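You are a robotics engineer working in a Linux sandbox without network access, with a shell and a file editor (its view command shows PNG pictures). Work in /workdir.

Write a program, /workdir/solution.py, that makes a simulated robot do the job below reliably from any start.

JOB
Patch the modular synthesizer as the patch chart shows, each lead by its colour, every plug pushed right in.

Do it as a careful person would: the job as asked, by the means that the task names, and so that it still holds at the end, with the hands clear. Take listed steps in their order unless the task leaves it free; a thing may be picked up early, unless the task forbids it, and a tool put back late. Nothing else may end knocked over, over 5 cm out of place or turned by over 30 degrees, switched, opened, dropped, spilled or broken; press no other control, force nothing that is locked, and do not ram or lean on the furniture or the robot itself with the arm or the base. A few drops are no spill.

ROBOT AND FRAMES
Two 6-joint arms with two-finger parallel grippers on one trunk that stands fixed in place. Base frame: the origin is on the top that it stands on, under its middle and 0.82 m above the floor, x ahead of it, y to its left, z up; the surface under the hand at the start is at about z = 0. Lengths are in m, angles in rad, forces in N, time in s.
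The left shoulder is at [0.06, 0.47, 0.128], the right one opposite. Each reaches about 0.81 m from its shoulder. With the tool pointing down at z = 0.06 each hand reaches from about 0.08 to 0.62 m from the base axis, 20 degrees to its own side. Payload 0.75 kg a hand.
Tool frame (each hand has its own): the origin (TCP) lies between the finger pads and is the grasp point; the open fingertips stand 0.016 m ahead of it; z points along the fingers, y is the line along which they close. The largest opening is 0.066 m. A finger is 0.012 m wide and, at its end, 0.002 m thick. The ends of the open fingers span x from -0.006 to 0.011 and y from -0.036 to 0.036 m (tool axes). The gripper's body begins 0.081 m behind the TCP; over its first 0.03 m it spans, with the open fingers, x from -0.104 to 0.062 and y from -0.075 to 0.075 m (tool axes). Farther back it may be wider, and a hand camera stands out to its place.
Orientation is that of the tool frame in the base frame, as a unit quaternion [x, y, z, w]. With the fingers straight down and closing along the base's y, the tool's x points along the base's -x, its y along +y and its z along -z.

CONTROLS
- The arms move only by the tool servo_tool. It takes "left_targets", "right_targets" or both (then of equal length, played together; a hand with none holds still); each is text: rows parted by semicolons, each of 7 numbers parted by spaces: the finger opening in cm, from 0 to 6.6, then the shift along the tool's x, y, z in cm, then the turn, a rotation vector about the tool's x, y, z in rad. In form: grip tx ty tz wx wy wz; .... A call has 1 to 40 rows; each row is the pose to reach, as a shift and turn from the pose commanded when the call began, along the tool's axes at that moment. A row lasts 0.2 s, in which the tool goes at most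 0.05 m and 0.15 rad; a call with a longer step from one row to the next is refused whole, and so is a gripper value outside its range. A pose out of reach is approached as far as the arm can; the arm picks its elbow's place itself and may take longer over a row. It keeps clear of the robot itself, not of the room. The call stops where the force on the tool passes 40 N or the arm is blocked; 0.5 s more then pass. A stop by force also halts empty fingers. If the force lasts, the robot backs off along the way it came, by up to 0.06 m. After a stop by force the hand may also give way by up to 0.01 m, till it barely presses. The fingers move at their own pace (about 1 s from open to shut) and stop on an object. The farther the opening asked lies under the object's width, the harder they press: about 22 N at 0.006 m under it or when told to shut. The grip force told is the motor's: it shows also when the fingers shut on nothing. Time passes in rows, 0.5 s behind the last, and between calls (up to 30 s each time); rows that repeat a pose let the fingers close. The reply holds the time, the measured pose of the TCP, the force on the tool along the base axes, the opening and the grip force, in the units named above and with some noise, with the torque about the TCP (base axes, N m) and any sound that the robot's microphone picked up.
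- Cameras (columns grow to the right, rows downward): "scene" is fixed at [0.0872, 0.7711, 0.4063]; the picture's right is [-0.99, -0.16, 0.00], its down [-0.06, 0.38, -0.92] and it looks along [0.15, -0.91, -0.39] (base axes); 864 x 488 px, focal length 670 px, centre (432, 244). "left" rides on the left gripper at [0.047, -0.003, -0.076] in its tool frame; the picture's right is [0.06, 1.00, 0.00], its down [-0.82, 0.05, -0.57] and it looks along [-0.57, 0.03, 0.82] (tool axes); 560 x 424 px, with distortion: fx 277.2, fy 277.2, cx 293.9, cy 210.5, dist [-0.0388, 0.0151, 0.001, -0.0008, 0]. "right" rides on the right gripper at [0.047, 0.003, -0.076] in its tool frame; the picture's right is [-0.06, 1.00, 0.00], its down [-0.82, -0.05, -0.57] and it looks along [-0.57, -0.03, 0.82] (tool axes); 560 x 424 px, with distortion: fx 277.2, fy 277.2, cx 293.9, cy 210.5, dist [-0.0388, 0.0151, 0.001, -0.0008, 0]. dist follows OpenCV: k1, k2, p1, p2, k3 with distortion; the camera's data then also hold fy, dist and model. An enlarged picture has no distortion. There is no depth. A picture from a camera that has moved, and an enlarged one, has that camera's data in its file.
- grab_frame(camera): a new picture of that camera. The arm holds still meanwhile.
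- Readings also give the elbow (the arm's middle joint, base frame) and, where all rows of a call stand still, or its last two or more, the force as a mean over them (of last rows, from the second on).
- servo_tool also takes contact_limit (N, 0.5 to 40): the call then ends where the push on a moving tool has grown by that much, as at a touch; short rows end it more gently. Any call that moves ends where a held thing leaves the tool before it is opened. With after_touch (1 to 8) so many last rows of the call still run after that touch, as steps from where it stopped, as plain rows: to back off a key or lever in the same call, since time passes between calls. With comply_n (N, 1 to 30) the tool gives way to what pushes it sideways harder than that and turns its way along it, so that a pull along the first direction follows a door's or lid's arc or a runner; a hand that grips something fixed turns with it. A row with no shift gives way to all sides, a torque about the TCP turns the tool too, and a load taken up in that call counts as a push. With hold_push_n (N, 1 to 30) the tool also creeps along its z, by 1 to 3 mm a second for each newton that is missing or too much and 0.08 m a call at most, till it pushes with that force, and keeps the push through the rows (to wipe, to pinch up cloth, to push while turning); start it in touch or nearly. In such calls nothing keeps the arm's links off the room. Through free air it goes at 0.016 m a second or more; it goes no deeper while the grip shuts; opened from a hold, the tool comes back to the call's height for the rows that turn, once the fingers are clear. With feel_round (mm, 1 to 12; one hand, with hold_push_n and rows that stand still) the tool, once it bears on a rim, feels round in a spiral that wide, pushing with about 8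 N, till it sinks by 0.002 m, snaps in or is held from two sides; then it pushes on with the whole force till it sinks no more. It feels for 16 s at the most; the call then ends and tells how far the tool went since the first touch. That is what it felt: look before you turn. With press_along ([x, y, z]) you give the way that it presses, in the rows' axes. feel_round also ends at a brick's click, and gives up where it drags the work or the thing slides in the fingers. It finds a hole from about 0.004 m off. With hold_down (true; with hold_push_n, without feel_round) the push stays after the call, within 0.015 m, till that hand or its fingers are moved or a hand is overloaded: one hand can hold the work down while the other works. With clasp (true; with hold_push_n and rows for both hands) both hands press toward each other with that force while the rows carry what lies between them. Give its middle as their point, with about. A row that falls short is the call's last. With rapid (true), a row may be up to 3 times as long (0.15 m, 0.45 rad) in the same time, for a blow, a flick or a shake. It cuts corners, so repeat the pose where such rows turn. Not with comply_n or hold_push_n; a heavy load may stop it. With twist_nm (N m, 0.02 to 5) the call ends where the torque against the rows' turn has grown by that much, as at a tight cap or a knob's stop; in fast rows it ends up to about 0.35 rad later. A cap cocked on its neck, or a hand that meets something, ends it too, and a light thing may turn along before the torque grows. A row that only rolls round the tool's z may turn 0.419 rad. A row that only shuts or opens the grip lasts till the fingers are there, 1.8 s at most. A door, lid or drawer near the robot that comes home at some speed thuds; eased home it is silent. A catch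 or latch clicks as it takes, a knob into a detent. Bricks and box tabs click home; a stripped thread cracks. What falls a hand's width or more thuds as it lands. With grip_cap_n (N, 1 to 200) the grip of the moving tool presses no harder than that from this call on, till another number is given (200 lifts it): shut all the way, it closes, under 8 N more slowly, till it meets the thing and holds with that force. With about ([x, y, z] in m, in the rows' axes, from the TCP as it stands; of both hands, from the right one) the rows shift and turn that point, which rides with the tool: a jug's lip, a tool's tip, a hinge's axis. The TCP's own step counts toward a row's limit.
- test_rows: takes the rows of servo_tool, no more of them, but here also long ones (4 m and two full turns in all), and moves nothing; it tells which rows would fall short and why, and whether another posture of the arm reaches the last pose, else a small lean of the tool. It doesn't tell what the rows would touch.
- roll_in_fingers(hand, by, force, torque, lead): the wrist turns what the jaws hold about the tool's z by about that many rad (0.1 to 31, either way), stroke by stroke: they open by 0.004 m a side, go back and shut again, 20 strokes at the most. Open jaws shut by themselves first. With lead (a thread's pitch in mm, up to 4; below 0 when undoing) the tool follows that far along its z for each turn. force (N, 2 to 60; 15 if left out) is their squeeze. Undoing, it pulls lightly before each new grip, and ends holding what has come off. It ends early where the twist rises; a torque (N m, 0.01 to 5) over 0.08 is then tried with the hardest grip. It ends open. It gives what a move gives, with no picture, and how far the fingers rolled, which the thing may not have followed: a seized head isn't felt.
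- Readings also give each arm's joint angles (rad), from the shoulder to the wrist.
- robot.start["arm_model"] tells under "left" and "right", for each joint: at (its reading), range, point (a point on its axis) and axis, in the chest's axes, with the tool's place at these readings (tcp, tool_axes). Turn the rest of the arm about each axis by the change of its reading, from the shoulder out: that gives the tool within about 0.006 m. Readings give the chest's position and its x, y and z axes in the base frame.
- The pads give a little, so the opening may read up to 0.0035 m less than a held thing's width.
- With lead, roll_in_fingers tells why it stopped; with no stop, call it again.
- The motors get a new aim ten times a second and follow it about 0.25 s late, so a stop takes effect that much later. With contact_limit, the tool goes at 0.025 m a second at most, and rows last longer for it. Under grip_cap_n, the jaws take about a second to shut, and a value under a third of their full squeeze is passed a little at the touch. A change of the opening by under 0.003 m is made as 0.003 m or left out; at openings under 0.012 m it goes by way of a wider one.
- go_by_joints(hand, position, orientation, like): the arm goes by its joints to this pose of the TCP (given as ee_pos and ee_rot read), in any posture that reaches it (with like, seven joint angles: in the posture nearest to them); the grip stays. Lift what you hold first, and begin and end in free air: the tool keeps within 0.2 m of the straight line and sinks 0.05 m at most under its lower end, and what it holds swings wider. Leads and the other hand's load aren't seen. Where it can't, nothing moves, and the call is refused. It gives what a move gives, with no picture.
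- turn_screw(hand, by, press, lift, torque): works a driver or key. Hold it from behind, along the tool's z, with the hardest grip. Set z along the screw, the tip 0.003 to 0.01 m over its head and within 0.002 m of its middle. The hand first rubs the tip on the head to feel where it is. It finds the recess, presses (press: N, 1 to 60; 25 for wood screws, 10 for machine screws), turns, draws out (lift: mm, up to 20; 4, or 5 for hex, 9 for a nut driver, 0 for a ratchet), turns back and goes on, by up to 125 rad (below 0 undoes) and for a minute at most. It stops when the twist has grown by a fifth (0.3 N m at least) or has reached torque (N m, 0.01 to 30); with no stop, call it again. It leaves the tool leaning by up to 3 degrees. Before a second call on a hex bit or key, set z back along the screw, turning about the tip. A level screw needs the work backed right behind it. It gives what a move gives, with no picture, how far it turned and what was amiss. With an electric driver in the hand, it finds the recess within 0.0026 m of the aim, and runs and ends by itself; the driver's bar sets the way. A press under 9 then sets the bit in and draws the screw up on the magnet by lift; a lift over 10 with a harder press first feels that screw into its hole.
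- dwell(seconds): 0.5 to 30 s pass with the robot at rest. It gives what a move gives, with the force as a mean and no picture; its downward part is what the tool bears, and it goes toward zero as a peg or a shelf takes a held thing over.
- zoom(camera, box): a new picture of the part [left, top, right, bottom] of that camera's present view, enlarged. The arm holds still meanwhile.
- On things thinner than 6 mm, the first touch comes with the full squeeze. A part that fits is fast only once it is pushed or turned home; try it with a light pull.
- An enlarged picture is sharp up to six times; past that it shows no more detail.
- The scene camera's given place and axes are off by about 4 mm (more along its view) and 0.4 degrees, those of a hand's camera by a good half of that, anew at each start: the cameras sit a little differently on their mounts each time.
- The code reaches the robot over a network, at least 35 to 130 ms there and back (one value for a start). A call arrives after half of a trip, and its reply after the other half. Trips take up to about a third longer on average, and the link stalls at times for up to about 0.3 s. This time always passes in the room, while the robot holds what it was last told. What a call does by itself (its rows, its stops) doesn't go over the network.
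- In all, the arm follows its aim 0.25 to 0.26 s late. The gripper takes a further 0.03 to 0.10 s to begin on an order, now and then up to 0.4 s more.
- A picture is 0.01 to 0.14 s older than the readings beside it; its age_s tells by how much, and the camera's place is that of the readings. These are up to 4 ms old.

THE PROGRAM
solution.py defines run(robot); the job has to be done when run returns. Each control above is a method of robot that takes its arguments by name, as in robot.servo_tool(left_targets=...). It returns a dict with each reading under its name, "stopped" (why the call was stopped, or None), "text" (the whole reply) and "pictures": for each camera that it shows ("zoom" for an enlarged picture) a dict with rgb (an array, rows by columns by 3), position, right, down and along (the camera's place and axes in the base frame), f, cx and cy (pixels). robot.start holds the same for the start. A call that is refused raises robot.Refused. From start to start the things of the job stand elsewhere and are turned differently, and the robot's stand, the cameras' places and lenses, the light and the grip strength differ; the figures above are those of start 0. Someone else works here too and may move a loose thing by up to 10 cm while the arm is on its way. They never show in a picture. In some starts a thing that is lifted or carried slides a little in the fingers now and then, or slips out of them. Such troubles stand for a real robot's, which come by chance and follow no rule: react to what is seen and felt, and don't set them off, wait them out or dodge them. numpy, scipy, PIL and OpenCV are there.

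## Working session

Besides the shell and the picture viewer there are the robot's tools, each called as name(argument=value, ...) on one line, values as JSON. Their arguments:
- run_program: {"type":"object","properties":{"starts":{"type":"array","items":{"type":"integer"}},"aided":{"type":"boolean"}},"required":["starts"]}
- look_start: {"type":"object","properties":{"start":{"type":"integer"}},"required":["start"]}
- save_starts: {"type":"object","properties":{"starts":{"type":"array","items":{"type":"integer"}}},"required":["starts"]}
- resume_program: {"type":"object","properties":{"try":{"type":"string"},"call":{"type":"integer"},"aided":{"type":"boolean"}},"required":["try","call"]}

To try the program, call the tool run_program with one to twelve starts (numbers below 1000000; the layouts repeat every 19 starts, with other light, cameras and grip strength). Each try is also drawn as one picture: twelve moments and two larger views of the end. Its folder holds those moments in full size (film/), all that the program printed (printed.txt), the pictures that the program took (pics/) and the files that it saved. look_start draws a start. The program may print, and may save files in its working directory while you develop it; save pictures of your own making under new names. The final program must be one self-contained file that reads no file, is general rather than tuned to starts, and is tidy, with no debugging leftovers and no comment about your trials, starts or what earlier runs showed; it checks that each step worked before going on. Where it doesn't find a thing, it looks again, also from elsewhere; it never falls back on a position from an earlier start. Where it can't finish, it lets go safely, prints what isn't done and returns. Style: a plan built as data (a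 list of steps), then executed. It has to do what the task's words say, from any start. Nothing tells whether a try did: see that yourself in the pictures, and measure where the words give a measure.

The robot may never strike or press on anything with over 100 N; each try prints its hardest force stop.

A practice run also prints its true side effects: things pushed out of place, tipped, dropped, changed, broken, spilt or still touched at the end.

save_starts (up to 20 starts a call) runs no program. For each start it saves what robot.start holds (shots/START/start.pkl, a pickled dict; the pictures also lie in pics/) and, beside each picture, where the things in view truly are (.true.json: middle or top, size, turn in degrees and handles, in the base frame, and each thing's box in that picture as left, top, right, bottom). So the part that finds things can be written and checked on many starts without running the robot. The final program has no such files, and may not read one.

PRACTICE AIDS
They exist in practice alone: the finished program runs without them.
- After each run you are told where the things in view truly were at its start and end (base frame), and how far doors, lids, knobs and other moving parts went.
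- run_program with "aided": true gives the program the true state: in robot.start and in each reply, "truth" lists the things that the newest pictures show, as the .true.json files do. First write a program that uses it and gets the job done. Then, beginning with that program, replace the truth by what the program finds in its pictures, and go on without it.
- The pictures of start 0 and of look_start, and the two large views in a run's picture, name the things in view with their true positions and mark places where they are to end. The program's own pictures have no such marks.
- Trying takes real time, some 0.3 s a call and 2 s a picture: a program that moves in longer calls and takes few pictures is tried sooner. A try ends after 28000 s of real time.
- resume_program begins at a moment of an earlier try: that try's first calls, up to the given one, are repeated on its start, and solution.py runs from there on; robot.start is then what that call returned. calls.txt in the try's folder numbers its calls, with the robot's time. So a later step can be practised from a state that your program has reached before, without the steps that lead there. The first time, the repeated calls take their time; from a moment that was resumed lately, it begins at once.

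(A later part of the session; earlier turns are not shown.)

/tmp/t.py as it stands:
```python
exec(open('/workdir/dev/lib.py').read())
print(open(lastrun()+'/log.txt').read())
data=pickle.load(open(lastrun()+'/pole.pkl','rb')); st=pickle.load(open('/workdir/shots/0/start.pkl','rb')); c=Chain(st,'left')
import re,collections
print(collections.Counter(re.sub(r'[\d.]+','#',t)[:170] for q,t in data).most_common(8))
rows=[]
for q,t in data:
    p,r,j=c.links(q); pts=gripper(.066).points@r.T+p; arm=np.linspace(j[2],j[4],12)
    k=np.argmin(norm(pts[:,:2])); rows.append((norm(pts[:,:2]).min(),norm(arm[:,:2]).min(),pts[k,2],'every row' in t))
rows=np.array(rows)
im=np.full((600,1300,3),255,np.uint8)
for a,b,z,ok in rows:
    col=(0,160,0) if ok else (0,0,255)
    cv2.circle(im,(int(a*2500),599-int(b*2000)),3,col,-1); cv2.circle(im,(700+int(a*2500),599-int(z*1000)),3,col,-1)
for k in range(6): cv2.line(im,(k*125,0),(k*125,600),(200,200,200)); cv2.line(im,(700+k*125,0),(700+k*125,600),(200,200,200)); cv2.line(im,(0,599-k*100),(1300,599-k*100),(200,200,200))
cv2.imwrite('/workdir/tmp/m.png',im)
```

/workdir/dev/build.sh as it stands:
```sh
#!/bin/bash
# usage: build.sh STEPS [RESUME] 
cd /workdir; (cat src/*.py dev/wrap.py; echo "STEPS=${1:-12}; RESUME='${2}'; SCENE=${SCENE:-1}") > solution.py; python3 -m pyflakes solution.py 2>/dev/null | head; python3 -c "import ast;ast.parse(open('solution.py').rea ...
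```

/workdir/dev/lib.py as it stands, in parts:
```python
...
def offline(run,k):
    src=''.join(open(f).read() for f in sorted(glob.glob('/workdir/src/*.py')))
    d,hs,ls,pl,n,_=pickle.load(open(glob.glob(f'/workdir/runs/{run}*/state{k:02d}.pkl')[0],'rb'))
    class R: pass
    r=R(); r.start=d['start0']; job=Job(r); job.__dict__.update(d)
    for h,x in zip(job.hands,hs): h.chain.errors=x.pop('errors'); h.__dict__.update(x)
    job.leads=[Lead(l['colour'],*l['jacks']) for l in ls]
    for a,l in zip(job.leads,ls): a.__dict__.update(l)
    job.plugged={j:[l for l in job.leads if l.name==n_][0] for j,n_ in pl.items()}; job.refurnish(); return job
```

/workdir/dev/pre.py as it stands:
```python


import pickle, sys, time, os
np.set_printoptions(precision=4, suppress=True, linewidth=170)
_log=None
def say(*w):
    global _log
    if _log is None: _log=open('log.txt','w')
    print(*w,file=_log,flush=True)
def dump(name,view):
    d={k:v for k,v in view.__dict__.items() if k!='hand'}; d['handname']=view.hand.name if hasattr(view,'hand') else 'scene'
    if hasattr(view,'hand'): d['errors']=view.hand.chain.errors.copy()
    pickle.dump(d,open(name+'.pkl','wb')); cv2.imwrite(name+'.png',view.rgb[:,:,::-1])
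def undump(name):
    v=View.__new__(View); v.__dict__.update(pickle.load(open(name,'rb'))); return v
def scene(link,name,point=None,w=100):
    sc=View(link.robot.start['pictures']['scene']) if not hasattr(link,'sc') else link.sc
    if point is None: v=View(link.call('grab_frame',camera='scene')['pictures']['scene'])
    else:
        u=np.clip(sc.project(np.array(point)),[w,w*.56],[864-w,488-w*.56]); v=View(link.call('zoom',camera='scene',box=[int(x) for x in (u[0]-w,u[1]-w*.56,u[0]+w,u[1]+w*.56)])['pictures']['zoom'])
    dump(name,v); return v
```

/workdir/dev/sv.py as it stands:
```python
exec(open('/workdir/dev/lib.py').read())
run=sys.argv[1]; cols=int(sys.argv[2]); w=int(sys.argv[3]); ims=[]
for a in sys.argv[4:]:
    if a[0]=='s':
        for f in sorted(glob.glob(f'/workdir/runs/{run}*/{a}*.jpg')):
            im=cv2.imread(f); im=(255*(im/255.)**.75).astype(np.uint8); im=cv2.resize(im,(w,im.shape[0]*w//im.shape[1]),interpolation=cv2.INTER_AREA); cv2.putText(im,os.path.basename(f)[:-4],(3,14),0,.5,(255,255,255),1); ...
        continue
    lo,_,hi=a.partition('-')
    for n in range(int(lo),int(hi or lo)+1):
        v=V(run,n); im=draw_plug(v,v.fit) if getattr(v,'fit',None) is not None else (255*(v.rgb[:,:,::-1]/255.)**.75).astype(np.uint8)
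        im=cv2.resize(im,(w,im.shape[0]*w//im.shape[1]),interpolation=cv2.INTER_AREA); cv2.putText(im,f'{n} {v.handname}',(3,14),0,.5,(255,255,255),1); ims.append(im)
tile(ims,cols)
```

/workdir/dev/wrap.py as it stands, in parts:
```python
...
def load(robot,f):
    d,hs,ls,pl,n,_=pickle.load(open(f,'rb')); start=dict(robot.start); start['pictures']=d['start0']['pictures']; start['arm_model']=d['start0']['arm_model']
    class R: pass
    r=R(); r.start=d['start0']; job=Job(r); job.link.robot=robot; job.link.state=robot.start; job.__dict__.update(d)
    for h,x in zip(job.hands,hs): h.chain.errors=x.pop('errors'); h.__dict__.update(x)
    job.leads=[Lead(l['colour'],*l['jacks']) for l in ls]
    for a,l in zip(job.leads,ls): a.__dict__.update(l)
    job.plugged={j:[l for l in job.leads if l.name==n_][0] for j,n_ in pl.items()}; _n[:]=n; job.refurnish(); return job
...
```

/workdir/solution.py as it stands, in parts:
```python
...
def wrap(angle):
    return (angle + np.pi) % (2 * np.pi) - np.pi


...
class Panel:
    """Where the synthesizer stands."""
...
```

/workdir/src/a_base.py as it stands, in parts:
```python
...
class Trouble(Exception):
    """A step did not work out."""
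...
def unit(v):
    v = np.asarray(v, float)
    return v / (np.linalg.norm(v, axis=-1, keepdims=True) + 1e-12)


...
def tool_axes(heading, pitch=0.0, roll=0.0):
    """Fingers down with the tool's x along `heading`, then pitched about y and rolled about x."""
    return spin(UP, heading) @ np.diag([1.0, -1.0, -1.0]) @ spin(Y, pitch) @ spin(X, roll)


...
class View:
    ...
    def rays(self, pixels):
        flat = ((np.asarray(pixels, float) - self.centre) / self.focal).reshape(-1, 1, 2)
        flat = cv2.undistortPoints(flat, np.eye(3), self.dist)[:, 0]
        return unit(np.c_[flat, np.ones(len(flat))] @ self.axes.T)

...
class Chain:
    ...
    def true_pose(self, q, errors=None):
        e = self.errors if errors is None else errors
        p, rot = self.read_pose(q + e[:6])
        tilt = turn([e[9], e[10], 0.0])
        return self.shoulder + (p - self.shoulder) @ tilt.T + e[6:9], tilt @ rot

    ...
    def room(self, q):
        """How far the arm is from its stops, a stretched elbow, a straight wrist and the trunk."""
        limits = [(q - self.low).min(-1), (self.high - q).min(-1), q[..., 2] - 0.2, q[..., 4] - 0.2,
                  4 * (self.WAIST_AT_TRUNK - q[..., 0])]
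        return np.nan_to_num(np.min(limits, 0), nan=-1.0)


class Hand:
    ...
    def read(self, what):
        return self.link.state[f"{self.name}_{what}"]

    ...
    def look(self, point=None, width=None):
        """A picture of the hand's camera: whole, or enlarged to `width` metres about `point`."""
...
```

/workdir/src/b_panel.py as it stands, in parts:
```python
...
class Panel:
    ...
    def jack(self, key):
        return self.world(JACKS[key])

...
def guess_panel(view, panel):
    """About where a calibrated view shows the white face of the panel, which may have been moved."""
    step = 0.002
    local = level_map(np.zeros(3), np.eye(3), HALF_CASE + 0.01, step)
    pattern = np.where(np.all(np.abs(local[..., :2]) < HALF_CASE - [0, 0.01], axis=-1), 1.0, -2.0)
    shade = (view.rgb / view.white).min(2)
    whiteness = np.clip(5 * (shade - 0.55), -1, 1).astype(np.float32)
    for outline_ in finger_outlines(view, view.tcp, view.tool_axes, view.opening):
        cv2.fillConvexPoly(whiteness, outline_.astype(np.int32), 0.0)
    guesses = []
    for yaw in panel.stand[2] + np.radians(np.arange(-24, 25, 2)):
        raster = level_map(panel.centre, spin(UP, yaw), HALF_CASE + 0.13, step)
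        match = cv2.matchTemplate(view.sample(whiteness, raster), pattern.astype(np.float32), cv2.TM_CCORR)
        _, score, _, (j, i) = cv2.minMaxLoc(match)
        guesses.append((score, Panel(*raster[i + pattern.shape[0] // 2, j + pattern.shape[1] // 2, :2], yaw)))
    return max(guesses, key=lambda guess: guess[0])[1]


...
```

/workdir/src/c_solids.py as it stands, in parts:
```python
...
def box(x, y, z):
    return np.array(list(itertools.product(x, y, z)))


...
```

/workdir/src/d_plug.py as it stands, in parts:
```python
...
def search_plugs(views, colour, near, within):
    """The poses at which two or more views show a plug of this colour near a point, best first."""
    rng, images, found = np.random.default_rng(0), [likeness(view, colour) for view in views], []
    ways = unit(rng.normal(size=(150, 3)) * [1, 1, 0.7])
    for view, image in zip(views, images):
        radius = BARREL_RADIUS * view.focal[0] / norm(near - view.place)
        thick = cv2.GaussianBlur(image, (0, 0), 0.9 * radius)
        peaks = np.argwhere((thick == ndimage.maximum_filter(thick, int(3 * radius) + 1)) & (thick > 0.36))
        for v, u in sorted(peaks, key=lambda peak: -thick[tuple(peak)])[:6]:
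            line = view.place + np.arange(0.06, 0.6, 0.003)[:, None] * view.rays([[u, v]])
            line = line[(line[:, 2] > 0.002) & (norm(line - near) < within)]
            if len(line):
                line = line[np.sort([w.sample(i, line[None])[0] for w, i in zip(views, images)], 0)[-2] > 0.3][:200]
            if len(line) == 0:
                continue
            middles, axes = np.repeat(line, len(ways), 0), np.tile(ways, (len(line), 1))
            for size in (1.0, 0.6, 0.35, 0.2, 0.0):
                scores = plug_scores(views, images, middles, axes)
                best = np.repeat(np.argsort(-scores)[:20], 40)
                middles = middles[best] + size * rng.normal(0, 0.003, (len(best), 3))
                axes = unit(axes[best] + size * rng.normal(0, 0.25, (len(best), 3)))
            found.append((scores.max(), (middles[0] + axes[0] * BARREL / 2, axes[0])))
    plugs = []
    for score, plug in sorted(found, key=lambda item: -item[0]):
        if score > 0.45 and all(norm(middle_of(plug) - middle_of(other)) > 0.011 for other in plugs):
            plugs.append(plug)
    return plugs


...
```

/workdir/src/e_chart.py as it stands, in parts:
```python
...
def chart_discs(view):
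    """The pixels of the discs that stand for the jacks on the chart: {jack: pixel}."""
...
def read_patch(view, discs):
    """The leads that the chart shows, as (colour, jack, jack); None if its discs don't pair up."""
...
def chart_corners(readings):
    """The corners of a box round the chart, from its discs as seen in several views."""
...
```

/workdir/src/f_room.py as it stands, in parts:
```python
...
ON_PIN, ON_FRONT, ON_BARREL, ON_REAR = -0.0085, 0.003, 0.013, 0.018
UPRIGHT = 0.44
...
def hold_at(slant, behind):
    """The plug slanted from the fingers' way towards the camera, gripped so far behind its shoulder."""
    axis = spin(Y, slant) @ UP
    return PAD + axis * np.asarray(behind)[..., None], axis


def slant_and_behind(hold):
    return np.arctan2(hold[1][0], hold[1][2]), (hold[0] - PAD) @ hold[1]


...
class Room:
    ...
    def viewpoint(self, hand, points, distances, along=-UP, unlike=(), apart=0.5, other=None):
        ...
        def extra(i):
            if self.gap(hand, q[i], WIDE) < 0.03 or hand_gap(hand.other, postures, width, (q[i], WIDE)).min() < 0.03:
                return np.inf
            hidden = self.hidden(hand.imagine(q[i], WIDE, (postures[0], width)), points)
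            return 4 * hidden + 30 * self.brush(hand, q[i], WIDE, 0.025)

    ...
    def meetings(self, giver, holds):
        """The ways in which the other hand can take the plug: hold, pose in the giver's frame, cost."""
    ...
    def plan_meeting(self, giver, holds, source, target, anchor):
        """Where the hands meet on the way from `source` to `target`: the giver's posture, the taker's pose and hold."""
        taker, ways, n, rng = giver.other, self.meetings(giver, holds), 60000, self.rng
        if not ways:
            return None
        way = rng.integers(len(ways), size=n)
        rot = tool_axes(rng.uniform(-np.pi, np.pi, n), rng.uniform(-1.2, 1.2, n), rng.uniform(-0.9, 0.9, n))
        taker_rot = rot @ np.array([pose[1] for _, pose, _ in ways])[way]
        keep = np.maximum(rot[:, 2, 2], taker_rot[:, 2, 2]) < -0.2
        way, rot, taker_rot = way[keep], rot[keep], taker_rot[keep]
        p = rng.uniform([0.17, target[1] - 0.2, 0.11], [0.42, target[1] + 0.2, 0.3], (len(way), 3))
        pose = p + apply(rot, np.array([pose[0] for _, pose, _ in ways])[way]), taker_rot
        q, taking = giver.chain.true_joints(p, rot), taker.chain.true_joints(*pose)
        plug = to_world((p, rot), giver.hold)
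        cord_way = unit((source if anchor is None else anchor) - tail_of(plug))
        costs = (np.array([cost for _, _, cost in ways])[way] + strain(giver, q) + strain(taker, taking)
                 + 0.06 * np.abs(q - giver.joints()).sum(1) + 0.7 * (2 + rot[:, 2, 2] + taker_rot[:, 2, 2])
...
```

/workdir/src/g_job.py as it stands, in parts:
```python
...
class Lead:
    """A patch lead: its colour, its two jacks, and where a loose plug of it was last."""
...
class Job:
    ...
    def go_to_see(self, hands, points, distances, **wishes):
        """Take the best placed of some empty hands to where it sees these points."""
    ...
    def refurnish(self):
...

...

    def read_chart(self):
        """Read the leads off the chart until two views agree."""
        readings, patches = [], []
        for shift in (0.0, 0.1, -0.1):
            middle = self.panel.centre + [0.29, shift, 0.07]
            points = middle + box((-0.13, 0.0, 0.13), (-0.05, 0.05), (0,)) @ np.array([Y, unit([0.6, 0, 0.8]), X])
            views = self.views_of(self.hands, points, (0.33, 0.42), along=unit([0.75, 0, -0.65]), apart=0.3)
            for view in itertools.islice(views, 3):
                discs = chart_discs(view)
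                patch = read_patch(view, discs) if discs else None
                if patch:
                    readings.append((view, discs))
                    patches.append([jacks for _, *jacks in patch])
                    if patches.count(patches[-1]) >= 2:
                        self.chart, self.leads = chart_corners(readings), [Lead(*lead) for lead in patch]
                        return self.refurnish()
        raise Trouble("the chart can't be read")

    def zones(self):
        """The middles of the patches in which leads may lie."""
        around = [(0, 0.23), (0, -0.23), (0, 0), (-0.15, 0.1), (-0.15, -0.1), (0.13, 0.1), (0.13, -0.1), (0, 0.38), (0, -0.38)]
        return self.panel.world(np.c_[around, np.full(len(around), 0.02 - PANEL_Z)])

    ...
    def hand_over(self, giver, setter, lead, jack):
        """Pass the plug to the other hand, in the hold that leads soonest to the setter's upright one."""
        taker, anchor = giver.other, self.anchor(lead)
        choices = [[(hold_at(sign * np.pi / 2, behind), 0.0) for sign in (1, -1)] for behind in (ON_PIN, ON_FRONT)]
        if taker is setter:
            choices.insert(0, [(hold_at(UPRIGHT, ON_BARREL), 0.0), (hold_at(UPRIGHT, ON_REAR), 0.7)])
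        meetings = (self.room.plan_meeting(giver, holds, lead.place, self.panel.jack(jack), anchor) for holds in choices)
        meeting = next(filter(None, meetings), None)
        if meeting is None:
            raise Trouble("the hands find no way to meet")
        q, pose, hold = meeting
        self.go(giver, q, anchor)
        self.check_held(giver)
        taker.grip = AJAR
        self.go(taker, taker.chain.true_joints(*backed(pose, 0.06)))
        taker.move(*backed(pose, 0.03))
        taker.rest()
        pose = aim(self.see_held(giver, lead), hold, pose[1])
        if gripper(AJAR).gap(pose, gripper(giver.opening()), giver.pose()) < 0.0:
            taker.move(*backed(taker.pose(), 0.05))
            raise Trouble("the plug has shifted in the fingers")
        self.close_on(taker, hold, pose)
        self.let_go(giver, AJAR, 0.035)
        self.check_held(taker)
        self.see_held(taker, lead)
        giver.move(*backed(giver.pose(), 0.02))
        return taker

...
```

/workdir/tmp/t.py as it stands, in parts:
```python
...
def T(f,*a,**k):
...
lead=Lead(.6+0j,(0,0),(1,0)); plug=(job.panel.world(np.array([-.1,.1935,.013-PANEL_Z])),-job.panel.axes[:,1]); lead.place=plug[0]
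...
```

```bash
cd /workdir; python3 - <<'E'
s=open('src/f_room.py').read()
s=s.replace('''        rot = tool_axes(rng.uniform(-np.pi, np.pi, n), rng.uniform(-1.2, 1.2, n), rng.uniform(-0.9, 0.9, n))
        taker_rot''','''        rot = Rotation.from_quat(rng.normal(size=(n, 4))).as_matrix()
        taker_rot''')
s=s.replace("taker_rot[:, 2, 2]) < -0.2","taker_rot[:, 2, 2]) < 0.05").replace("self.meetings(giver, holds), 60000","self.meetings(giver, holds), 200000")
open('src/f_room.py','w').write(s)
s=open('src/g_job.py').read()
s=s.replace('''        choices = [[(hold_at(sign * np.pi / 2, behind), 0.0) for sign in (1, -1)] for behind in (ON_PIN, ON_FRONT)]
''','''        choices = [[(hold_at(sign * slant, behind), cost) for sign in (1, -1) for slant, cost in ((np.pi / 2, 0.0), (2.1, 0.2))]
                   for behind in (ON_PIN, ON_FRONT)]
''')
open('src/g_job.py','w').write(s)
E
sed -i '/^ways=/,$d' tmp/t.py; cat >> tmp/t.py <<'E'
for hold in (hold_at(-np.pi/2,ON_PIN),hold_at(np.pi/2,ON_PIN),hold_at(-2.1,ON_PIN),hold_at(np.pi/2,ON_FRONT)):
    L.hold=hold; holds=[(hold_at(UPRIGHT,ON_BARREL),0.),(hold_at(UPRIGHT,ON_REAR),.7)]
    m=T(room.plan_meeting,L,holds,lead.place,job.panel.jack((0,0)),None); print(m and (m[0],m[1][0],L.chain.true_pose(m[0])[1][:,2],m[1][1][:,2],slant_and_behind(m[2])),room.cost, np.round(sorted(w[2] for w in room.meetings(L,holds)),1))
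E
python3 tmp/t.py | tail -16
```

```text
plan_meeting 0.28
(array([ 0.3079,  0.3002,  1.9821,  1.4547,  1.2062, -0.6402]), (array([0.4167, 0.1453, 0.1394]), array([[-0.9958,  0.054 ,  0.074 ],
       [ 0.0903,  0.4455,  0.8907],
       [ 0.0152,  0.8937, -0.4485]])), (array([0.0118, 0.    , 0.0115]), array([-1.,  0.,  0.]))) 4.182832588534699
plan_meeting 0.03
None 4.182832588534699
plan_meeting 0.44
(array([ 0.7114, -0.0408,  1.9461,  0.4525,  0.9793,  2.1392]), array([0.3066, 0.1255, 0.162 ]), array([-0.0238, -0.4579, -0.8887]), array([ 0.23  ,  0.6805, -0.6958]), (np.float64(0.44000000000000006), np.float64(0.012999999999999998))) 2.7518332607736276 [0.  0.  0.  0.  0.  0.  0.  0.  0.  0.  0.  0.  0.  0.  0.  0.1 0.1 0.1 0.1 0.2 0.2 0.5 0.5 0.6 0.7 0.7 0.7 0.7 0.7 0.7 0.7 0.7 0.7 0.7 0.7 0.7 0.7 0.7 0.7 0.7 0.7 0.7
 0.7 0.7 0.7 1.1 1.1 1.2]
plan_meeting 0.43
(array([ 0.7518,  0.0158,  2.1307,  0.9442,  0.8945, -0.5181]), array([0.2656, 0.1   , 0.1193]), array([-0.2294, -0.6503, -0.7242]), array([-0.5276,  0.6393, -0.5594]), (np.float64(0.44000000000000006), np.float64(0.012999999999999998))) 2.8189420316102662 [0.  0.  0.  0.  0.1 0.1 0.5 0.5 0.5 0.5 0.7 0.7 0.7 0.7 0.7 0.7 0.7 0.7 0.7 0.7 0.7 0.7 0.8 0.8 0.8 0.9 0.9 1.  1.  1.1 1.1 1.1 1.2 1.2 1.2 1.2 1.2 1.4 1.6 1.8 1.9 1.9]
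plan_meeting 0.35
(array([0.5357, 0.3679, 1.7638, 1.1408, 1.3875, 0.9552]), array([0.2936, 0.0791, 0.1556]), array([-0.5108, -0.7357, -0.4447]), array([ 0.2065,  0.5386, -0.8169]), (np.float64(0.44000000000000006), np.float64(0.012999999999999998))) 2.7416261752225135 [0.  0.  0.  0.  0.  0.  0.  0.  0.  0.  0.  0.  0.  0.  0.  0.  0.  0.  0.  0.3 0.3 0.6 0.6 0.7 0.7 0.7 0.7 0.7 0.7 0.7 0.7 0.7 0.7 0.7 0.7 0.7 0.7 0.7 0.7 0.7 0.7 0.7
 0.7 0.9 0.9 1.2 1.3 1.4]
plan_meeting 0.4
(array([ 0.7051,  0.443 ,  1.4365,  0.8035,  1.477 , -0.629 ]), array([0.3067, 0.0517, 0.1428]), array([-0.5562, -0.468 , -0.6867]), array([-0.1995,  0.8102, -0.5512]), (np.float64(0.44000000000000006), np.float64(0.012999999999999998))) 3.851747184664896 [0.9 0.9 1.2 1.2 1.3 1.3 1.4 1.4 1.7 1.7 1.8 1.8 1.8 1.8 1.9 1.9 2.  2.3 2.7 2.9 3. ]
```

```bash
cd /workdir; dev/build.sh 2
```

```text
(no output)
```

run_program(starts=[0])

```text
start 0: the program ran to its end; ended at 149 s after 92 calls; force stops 0; side effects: none; picture: runs/016_start0/film.png
truly, at the start (base frame, m): red patch lead middle [0.176, 0.257, 0.01]; red plug middle [0.161, 0.162, 0.013], turned 98.0 degrees; red plug middle [0.205, 0.165, 0.013], turned 59.0 degrees; yellow patch lead middle [0.219, -0.338, 0.01]; yellow plug middle [0.19, -0.246, 0.013], turned 110.0 degrees; blue patch lead middle [0.268, 0.264, 0.01]; blue plug middle [0.253, 0.168, 0.013], turned 153.0 degrees; blue plug middle [0.297, 0.172, 0.013], turned 52.0 degrees; green patch lead middle [0.311, -0.332, 0.01]; green plug middle [0.282, -0.24, 0.013], turned 100.0 degrees; green plug middle [0.326, -0.236, 0.013], turned 106.0 degrees; purple patch lead middle [0.36, 0.27, 0.01]; purple plug middle [0.345, 0.175, 0.013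], turned 101.0 degrees; purple plug middle [0.388, 0.178, 0.013], turned 143.0 degrees; orange patch lead middle [0.402, -0.325, 0.01]; orange plug middle [0.374, -0.233, 0.013], turned 110.0 degrees
truly, at the end (base frame, m): red patch lead middle [0.176, 0.257, 0.01]; red plug middle [0.161, 0.162, 0.013], turned 98.0 degrees; red plug middle [0.205, 0.165, 0.013], turned 59.0 degrees; yellow patch lead middle [0.219, -0.338, 0.01]; yellow plug middle [0.19, -0.246, 0.013], turned 110.0 degrees; yellow plug middle [0.234, -0.243, 0.013], turned 134.0 degrees; blue patch lead middle [0.268, 0.264, 0.01]; blue plug middle [0.253, 0.168, 0.013], turned 153.0 degrees; blue plug middle [0.297, 0.172, 0.013], turned 52.0 degrees; green patch lead middle [0.311, -0.332, 0.01]; green plug middle [0.282, -0.24, 0.013], turned 100.0 degrees; green plug middle [0.326, -0.236, 0.013], turned 106.0 degrees; purple patch lead middle [0.36, 0.27, 0.01]; purple plug middle [0.345, 0.175, 0.013], turned 101.0 degrees; purple plug middle [0.388, 0.178, 0.013], turned 143.0 degrees; orange patch lead middle [0.402, -0.325, 0.01]
nk','other','chain','lens')}|{'errors':h.chain.errors} for h in job.hands],
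        ^^^^^^^^^^^^^^^^^^^^^^^^^^^^^^^^^^^^^^^^^^^^^^^^^^^^^^^^^^^^^^^^^^^^^^^^^^^^^^^^^^^^^^^^^^^^^^^^^^^^^^^^^^^^^^^^^^^^^^^^^^^^^^
        [l.__dict__ for l in job.leads],{j:l.name for j,l in job.plugged.items()},_n,getattr(job,'order',None)),open(f'state{k:02d}.pkl','wb'))
        ^^^^^^^^^^^^^^^^^^^^^^^^^^^^^^^^^^^^^^^^^^^^^^^^^^^^^^^^^^^^^^^^^^^^^^^^^^^^^^^^^^^^^^^^^^^^^^^^^^^^^^^^^^^^^^^^^^^^^^^^^^^^^^^^^^^^^^^
_pickle.PicklingError: Can't pickle <class '<run_path>.Panel'>: import of module '<run_path>' failed
```

```bash
cd /workdir; cut -c1-260 $(ls -d runs/0* | tail -1)/log.txt
```

```text
[0 0s cpu0] calibrate
[59 98s cpu9] read_chart
[80 127s cpu12] survey
[86 137s cpu13]   search red [25, 26] [([167.0, 152.0, 14.0], [0.0, -1.0, -0.1], 0.93), ([210.0, 154.0, 11.0], [0.0, -1.0, -0.2], 0.92), ([213.0, 193.0, 51.0], [-0.1, 1.0, 0.1], 0.52), ([153.0, 293.0, 8.0], [-0.3, 0.9, -0.3], 0.49), ([171.0, 235.0, 22.0], [0.2
[86 137s cpu13]   search yellow [25, 26] []
[86 137s cpu13]   search blue [25, 26] [([302.0, 160.0, 17.0], [0.1, -1.0, -0.2], 0.86), ([259.0, 158.0, 19.0], [0.1, -1.0, -0.1], 0.84), ([246.0, 297.0, -7.0], [-0.2, 0.9, -0.3], 0.51), ([289.0, 198.0, 73.0], [-0.2, 1.0, -0.1], 0.47)]
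[86 137s cpu14]   search green [25, 26] []
[86 137s cpu14]   search purple [25, 26] [([395.0, 164.0, 12.0], [0.2, -0.9, -0.3], 0.89), ([351.0, 162.0, 14.0], [0.0, -1.0, 0.1], 0.87), ([314.0, 182.0, 118.0], [-0.3, -0.7, 0.7], 0.47), ([335.0, 183.0, 130.0], [-0.5, -0.1, 0.9], 0.47), ([324.0, 203.0, 77.0]
[86 137s cpu15]   search orange [25, 26] []
[92 148s cpu15]   search red [27, 28] []
[92 148s cpu15]   search yellow [27, 28] [([190.0, -238.0, 13.0], [-0.1, 1.0, 0.0], 0.84), ([234.0, -236.0, 14.0], [-0.1, 1.0, 0.0], 0.83)]
[92 148s cpu15]   search blue [27, 28] []
[92 148s cpu15]   search green [27, 28] [([325.0, -230.0, 13.0], [-0.1, 1.0, 0.0], 0.85), ([282.0, -233.0, 14.0], [-0.0, 1.0, 0.1], 0.83)]
[92 148s cpu16]   search purple [27, 28] []
[92 148s cpu16]   search orange [27, 28] [([417.0, -226.0, 14.0], [-0.1, 1.0, 0.0], 0.9), ([373.0, -228.0, 14.0], [-0.1, 1.0, 0.0], 0.89)]
[92 148s cpu16] panel [ 0.276 -0.038  0.058] white [array([151.344, 138.092, 105.649], dtype=float32), array([192.112, 183.925, 146.77 ], dtype=float32)] chart [[0.6540903411165524, 0.1211817898809432, 0.2886763581617307], [0.4590192059738959, 0.12697777735170
[92 148s cpu16] [('red', np.float64(0.75), array([0.167, 0.164, 0.015])), ('yellow', np.float64(0.87), array([ 0.19 , -0.25 ,  0.013])), ('blue', np.float64(0.69), array([0.301, 0.172, 0.019])), ('green', np.float64(0.59), array([ 0.326, -0.242,  0.013])), ('p
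[92 148s cpu16] [('purple', (3, 1)), ('purple', (4, 1)), ('orange', (5, 0)), ('orange', (3, 2)), ('red', (0, 0)), ('red', (1, 0)), ('yellow', (2, 0)), ('yellow', (0, 1)), ('green', (5, 1)), ('green', (2, 1)), ('blue', (1, 2)), ('blue', (3, 0))]
[92 148s cpu16] Traceback (most recent call last):
  File "solution.py", line 1875, in run
    log('panel',job.panel.stand,'white',[h.white for h in job.hands],'chart',job.chart[[0,2,4,6]].tolist()); log([(l.name,np.round(abs(l.colour),2),l.place) for l in job.leads]); log(job.order); save(job,0)
                                                                                                                                                                                                   ~~~~^^^^^^^
  File "solution.py", line 1855, in save
    pickle.dump(({k:v for k,v in job.__dict__.items() if k not in('hands','link','room','leads','plugged')},
    ~~~~~~~~~~~^^^^^^^^^^^^^^^^^^^^^^^^^^^^^^^^^^^^^^^^^^^^^^^^^^^^^^^^^^^^^^^^^^^^^^^^^^^^^^^^^^^^^^^^^^^^^
        [{k:v for k,v in h.__dict__.items() if k not in('link','other','chain','lens')}|{'errors':h.chain.errors} for h in job.hands],
        ^^^^^^^^^^^^^^^^^^^^^^^^^^^^^^^^^^^^^^^^^^^^^^^^^^^^^^^^^^^^^^^^^^^^^^^^^^^^^^^^^^^^^^^^^^^^^^^^^^^^^^^^^^^^^^^^^^^^^^^^^^^^^^
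        [l.__dict__ for l in job.leads],{j:l.name for j,l in job.plugged.items()},_n,getattr(job,'order',None)),open(f'state{k:02d}.pkl','wb'))
        ^^^^^^^^^^^^^^^^^^^^^^^^^^^^^^^^^^^^^^^^^^^^^^^^^^^^^^^^^^^^^^^^^^^^^^^^^^^^^^^^^^^^^^^^^^^^^^^^^^^^^^^^^^^^^^^^^^^^^^^^^^^^^^^^^^^^^^^
_pickle.PicklingError: Can't pickle <class '<run_path>.Panel'>: import of module '<run_path>' failed
```

```bash
cd /workdir; wc -l src/* solution.py; python3 - <<'E'
s=open('dev/wrap.py').read()
s=s.replace("if k not in('hands','link','room','leads','plugged')},","if k not in('hands','link','room','leads','plugged','panel')}|{'panel':job.panel.stand},")
s=s.replace("job.link.state=robot.start; job.__dict__.update(d)","job.link.state=robot.start; job.__dict__.update(d); job.panel=Panel(*job.panel)")
open('dev/wrap.py','w').write(s)
s=open('dev/lib.py').read()
s=s.replace("job=Job(r); job.__dict__.update(d)","job=Job(r); job.__dict__.update(d); job.panel=Panel(*job.panel)")
open('dev/lib.py','w').write(s)
E
python3 dev/sv.py 016 4 400 1 2 18-27
```

```text
   408 src/a_base.py
   276 src/b_panel.py
    60 src/c_solids.py
   172 src/d_plug.py
    62 src/e_chart.py
   295 src/f_room.py
   518 src/g_job.py
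  1882 solution.py
  3673 total
```

View /workdir/tmp/m.png

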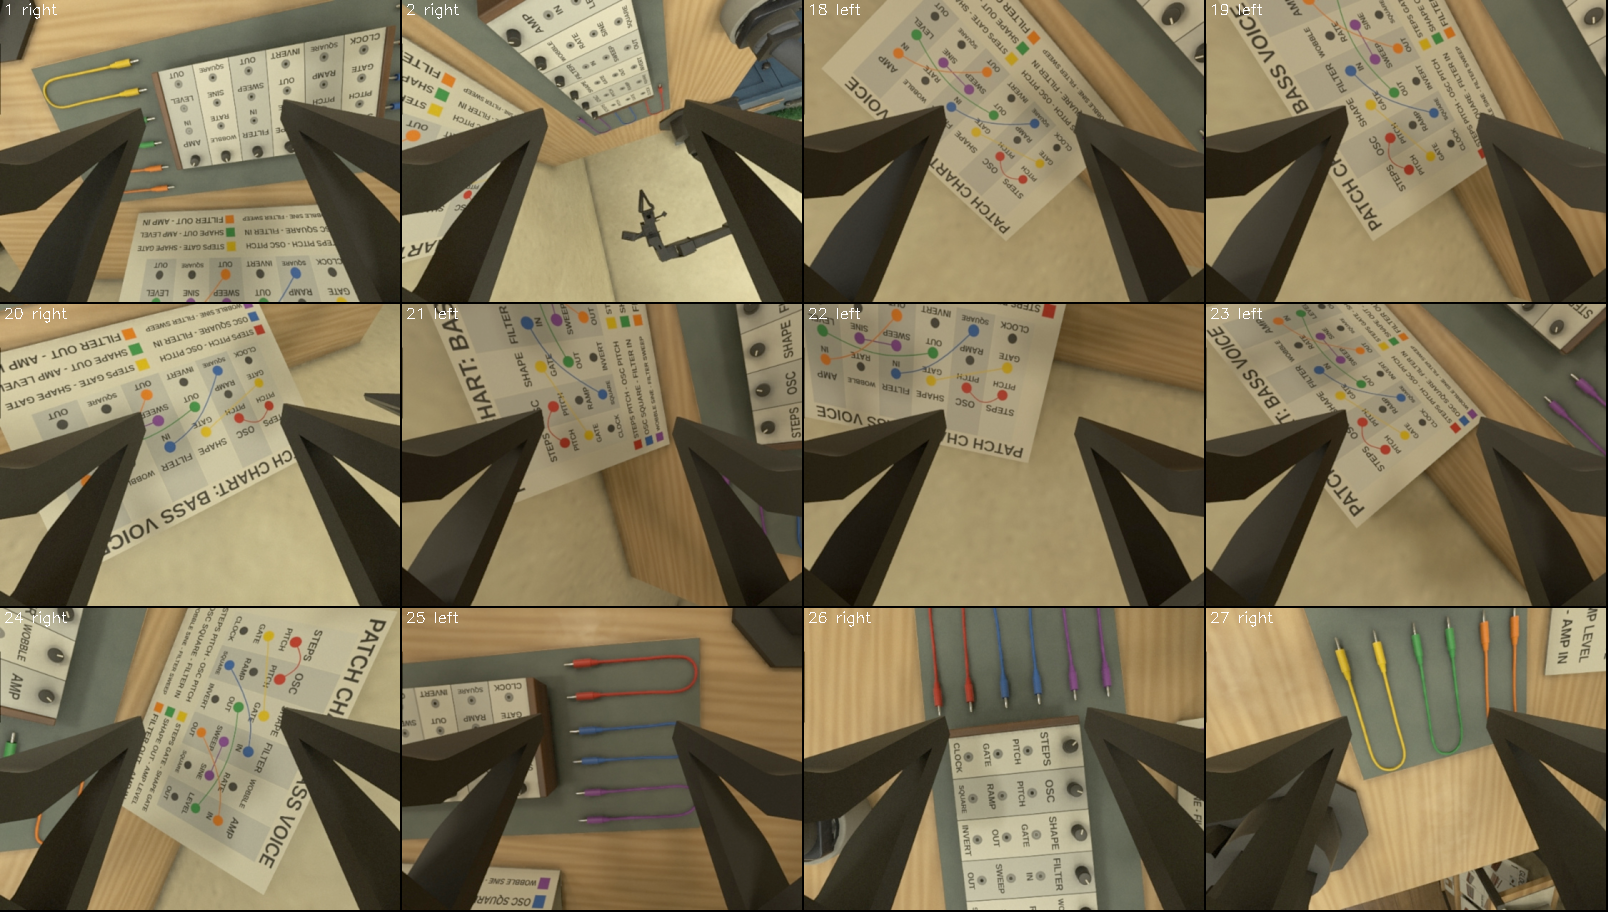

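```bash
cd /workdir; python3 - <<'E'
s=open('src/g_job.py').read()
a=s.index('    def read_chart'); b=s.index('    def zones')
s=s[:a]+'''    def read_chart(self):
        """Read the leads off the chart, which leans behind the synthesizer, until two views agree."""
        frame, readings, patches = np.array([Y, unit([0.6, 0, 0.8]), unit([0.8, 0, -0.6])]), [], []
        middle, sights = self.panel.centre + [0.29, 0.0, 0.07], []
        for shift in (0.0, 0.0, 0.1, -0.1, 0.0, 0.05, -0.05, 0.17, -0.17):
            points = middle + box(np.linspace(-0.13, 0.13, 7) + shift * (not readings), (-0.05, 0, 0.05), (0,)) @ frame
            view = self.go_to_see(self.hands, points, (0.38, 0.46), along=frame[2], unlike=sights, apart=0.35).look()
            discs = chart_discs(view)
            patch = read_patch(view, discs) if discs else None
            if patch:
                ray = view.rays([np.mean(list(discs.values()), 0)])[0]
                middle = view.place + ray * ((middle - view.place) @ frame[2]) / (ray @ frame[2])
                sights.append(ray)
                readings.append((view, discs))
                patches.append([jacks for _, *jacks in patch])
                if patches.count(patches[-1]) >= 2:
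                    self.chart, self.leads = chart_corners(readings), [Lead(*lead) for lead in patch]
                    return self.refurnish()
        raise Trouble("the chart can't be read")

'''+s[b:]
open('src/g_job.py','w').write(s)
s=open('src/f_room.py').read()
s=s.replace("return 4 * hidden + 30","return 8 * hidden + 30")
open('src/f_room.py','w').write(s)
s=open('src/b_panel.py').read()
s=s.replace('''    whiteness = np.clip(5 * (shade - 0.55), -1, 1)''','''    whiteness = np.clip(5 * (shade / np.percentile(shade, 97) - 0.6), -1, 1)''')
open('src/b_panel.py','w').write(s)
s=open('src/d_plug.py').read()
s=s.replace("if score > 0.45 and all(","if score > max(0.55, 0.75 * max(score for score, _ in found)) and all(").replace('''    plugs = []
    for score, plug in sorted(found, key=lambda item: -item[0]):
        if score > max(0.55, 0.75 * max(score for score, _ in found)) and all(''','''    plugs = []
    for score, plug in sorted(found, key=lambda item: -item[0]):
        if score > 0.58 and all(''')
open('src/d_plug.py','w').write(s)
E
dev/build.sh 2
```

```text
(no output)
```

run_program(starts=[0])

```text
start 0: the program ran to its end; ended at 674 s after 479 calls; force stops 0; side effects: sy purple lead is still touched; picture: runs/017_start0/film.png
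truly, at the start (base frame, m): red patch lead middle [0.176, 0.257, 0.01]; red plug middle [0.161, 0.162, 0.013], turned 98.0 degrees; red plug middle [0.205, 0.165, 0.013], turned 59.0 degrees; yellow patch lead middle [0.219, -0.338, 0.01]; yellow plug middle [0.19, -0.246, 0.013], turned 110.0 degrees; blue patch lead middle [0.268, 0.264, 0.01]; blue plug middle [0.253, 0.168, 0.013], turned 153.0 degrees; blue plug middle [0.297, 0.172, 0.013], turned 52.0 degrees; green patch lead middle [0.311, -0.332, 0.01]; green plug middle [0.282, -0.24, 0.013], turned 100.0 degrees; green plug middle [0.326, -0.236, 0.013], turned 106.0 degrees; purple patch lead middle [0.36, 0.27, 0.01]; purple plug middle [0.345, 0.175, 0.013], turned 101.0 degrees; purple plug middle [0.388, 0.178, 0.013], turned 143.0 degrees; orange patch lead middle [0.402, -0.325, 0.01]; orange plug middle [0.374, -0.233, 0.013], turned 110.0 degrees
truly, at the end (base frame, m): red patch lead middle [0.176, 0.257, 0.01]; red plug middle [0.161, 0.162, 0.013], turned 121.0 degrees; red plug middle [0.205, 0.165, 0.013], turned 60.0 degrees; yellow patch lead middle [0.219, -0.338, 0.01]; yellow plug middle [0.19, -0.246, 0.013], turned 121.0 degrees; yellow plug middle [0.234, -0.243, 0.013], turned 140.0 degrees; blue patch lead middle [0.268, 0.263, 0.01]; blue plug middle [0.253, 0.168, 0.013], turned 110.0 degrees; blue plug middle [0.297, 0.171, 0.013], turned 17.0 degrees; green patch lead middle [0.31, -0.331, 0.01]; green plug middle [0.282, -0.239, 0.013], turned 50.0 degrees; purple patch lead middle [0.274, -0.046, 0.102]; purple plug middle [0.256, -0.061, 0.064], turned 157.0 degrees; purple plug middle [0.259, -0.108, 0.064], turned -77.0 degrees; orange patch lead middle [0.402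, -0.325, 0.01]; orange plug middle [0.417, -0.23, 0.013], turned 167.0 degrees
purple lead, jack (4, 1): the plug has shifted in the fingers
purple lead, jack (4, 1): the plug has shifted in the fingers
purple lead, jack (4, 1): the plug has shifted in the fingers
purple lead, jack (4, 1): the right hand has no plug in its fingers
purple lead, jack (4, 1): the plug has shifted in the fingers
purple lead, jack (4, 1): the plug has shifted in the fingers
purple lead, jack (4, 1): the purple plug can't be made out in the right hand
```

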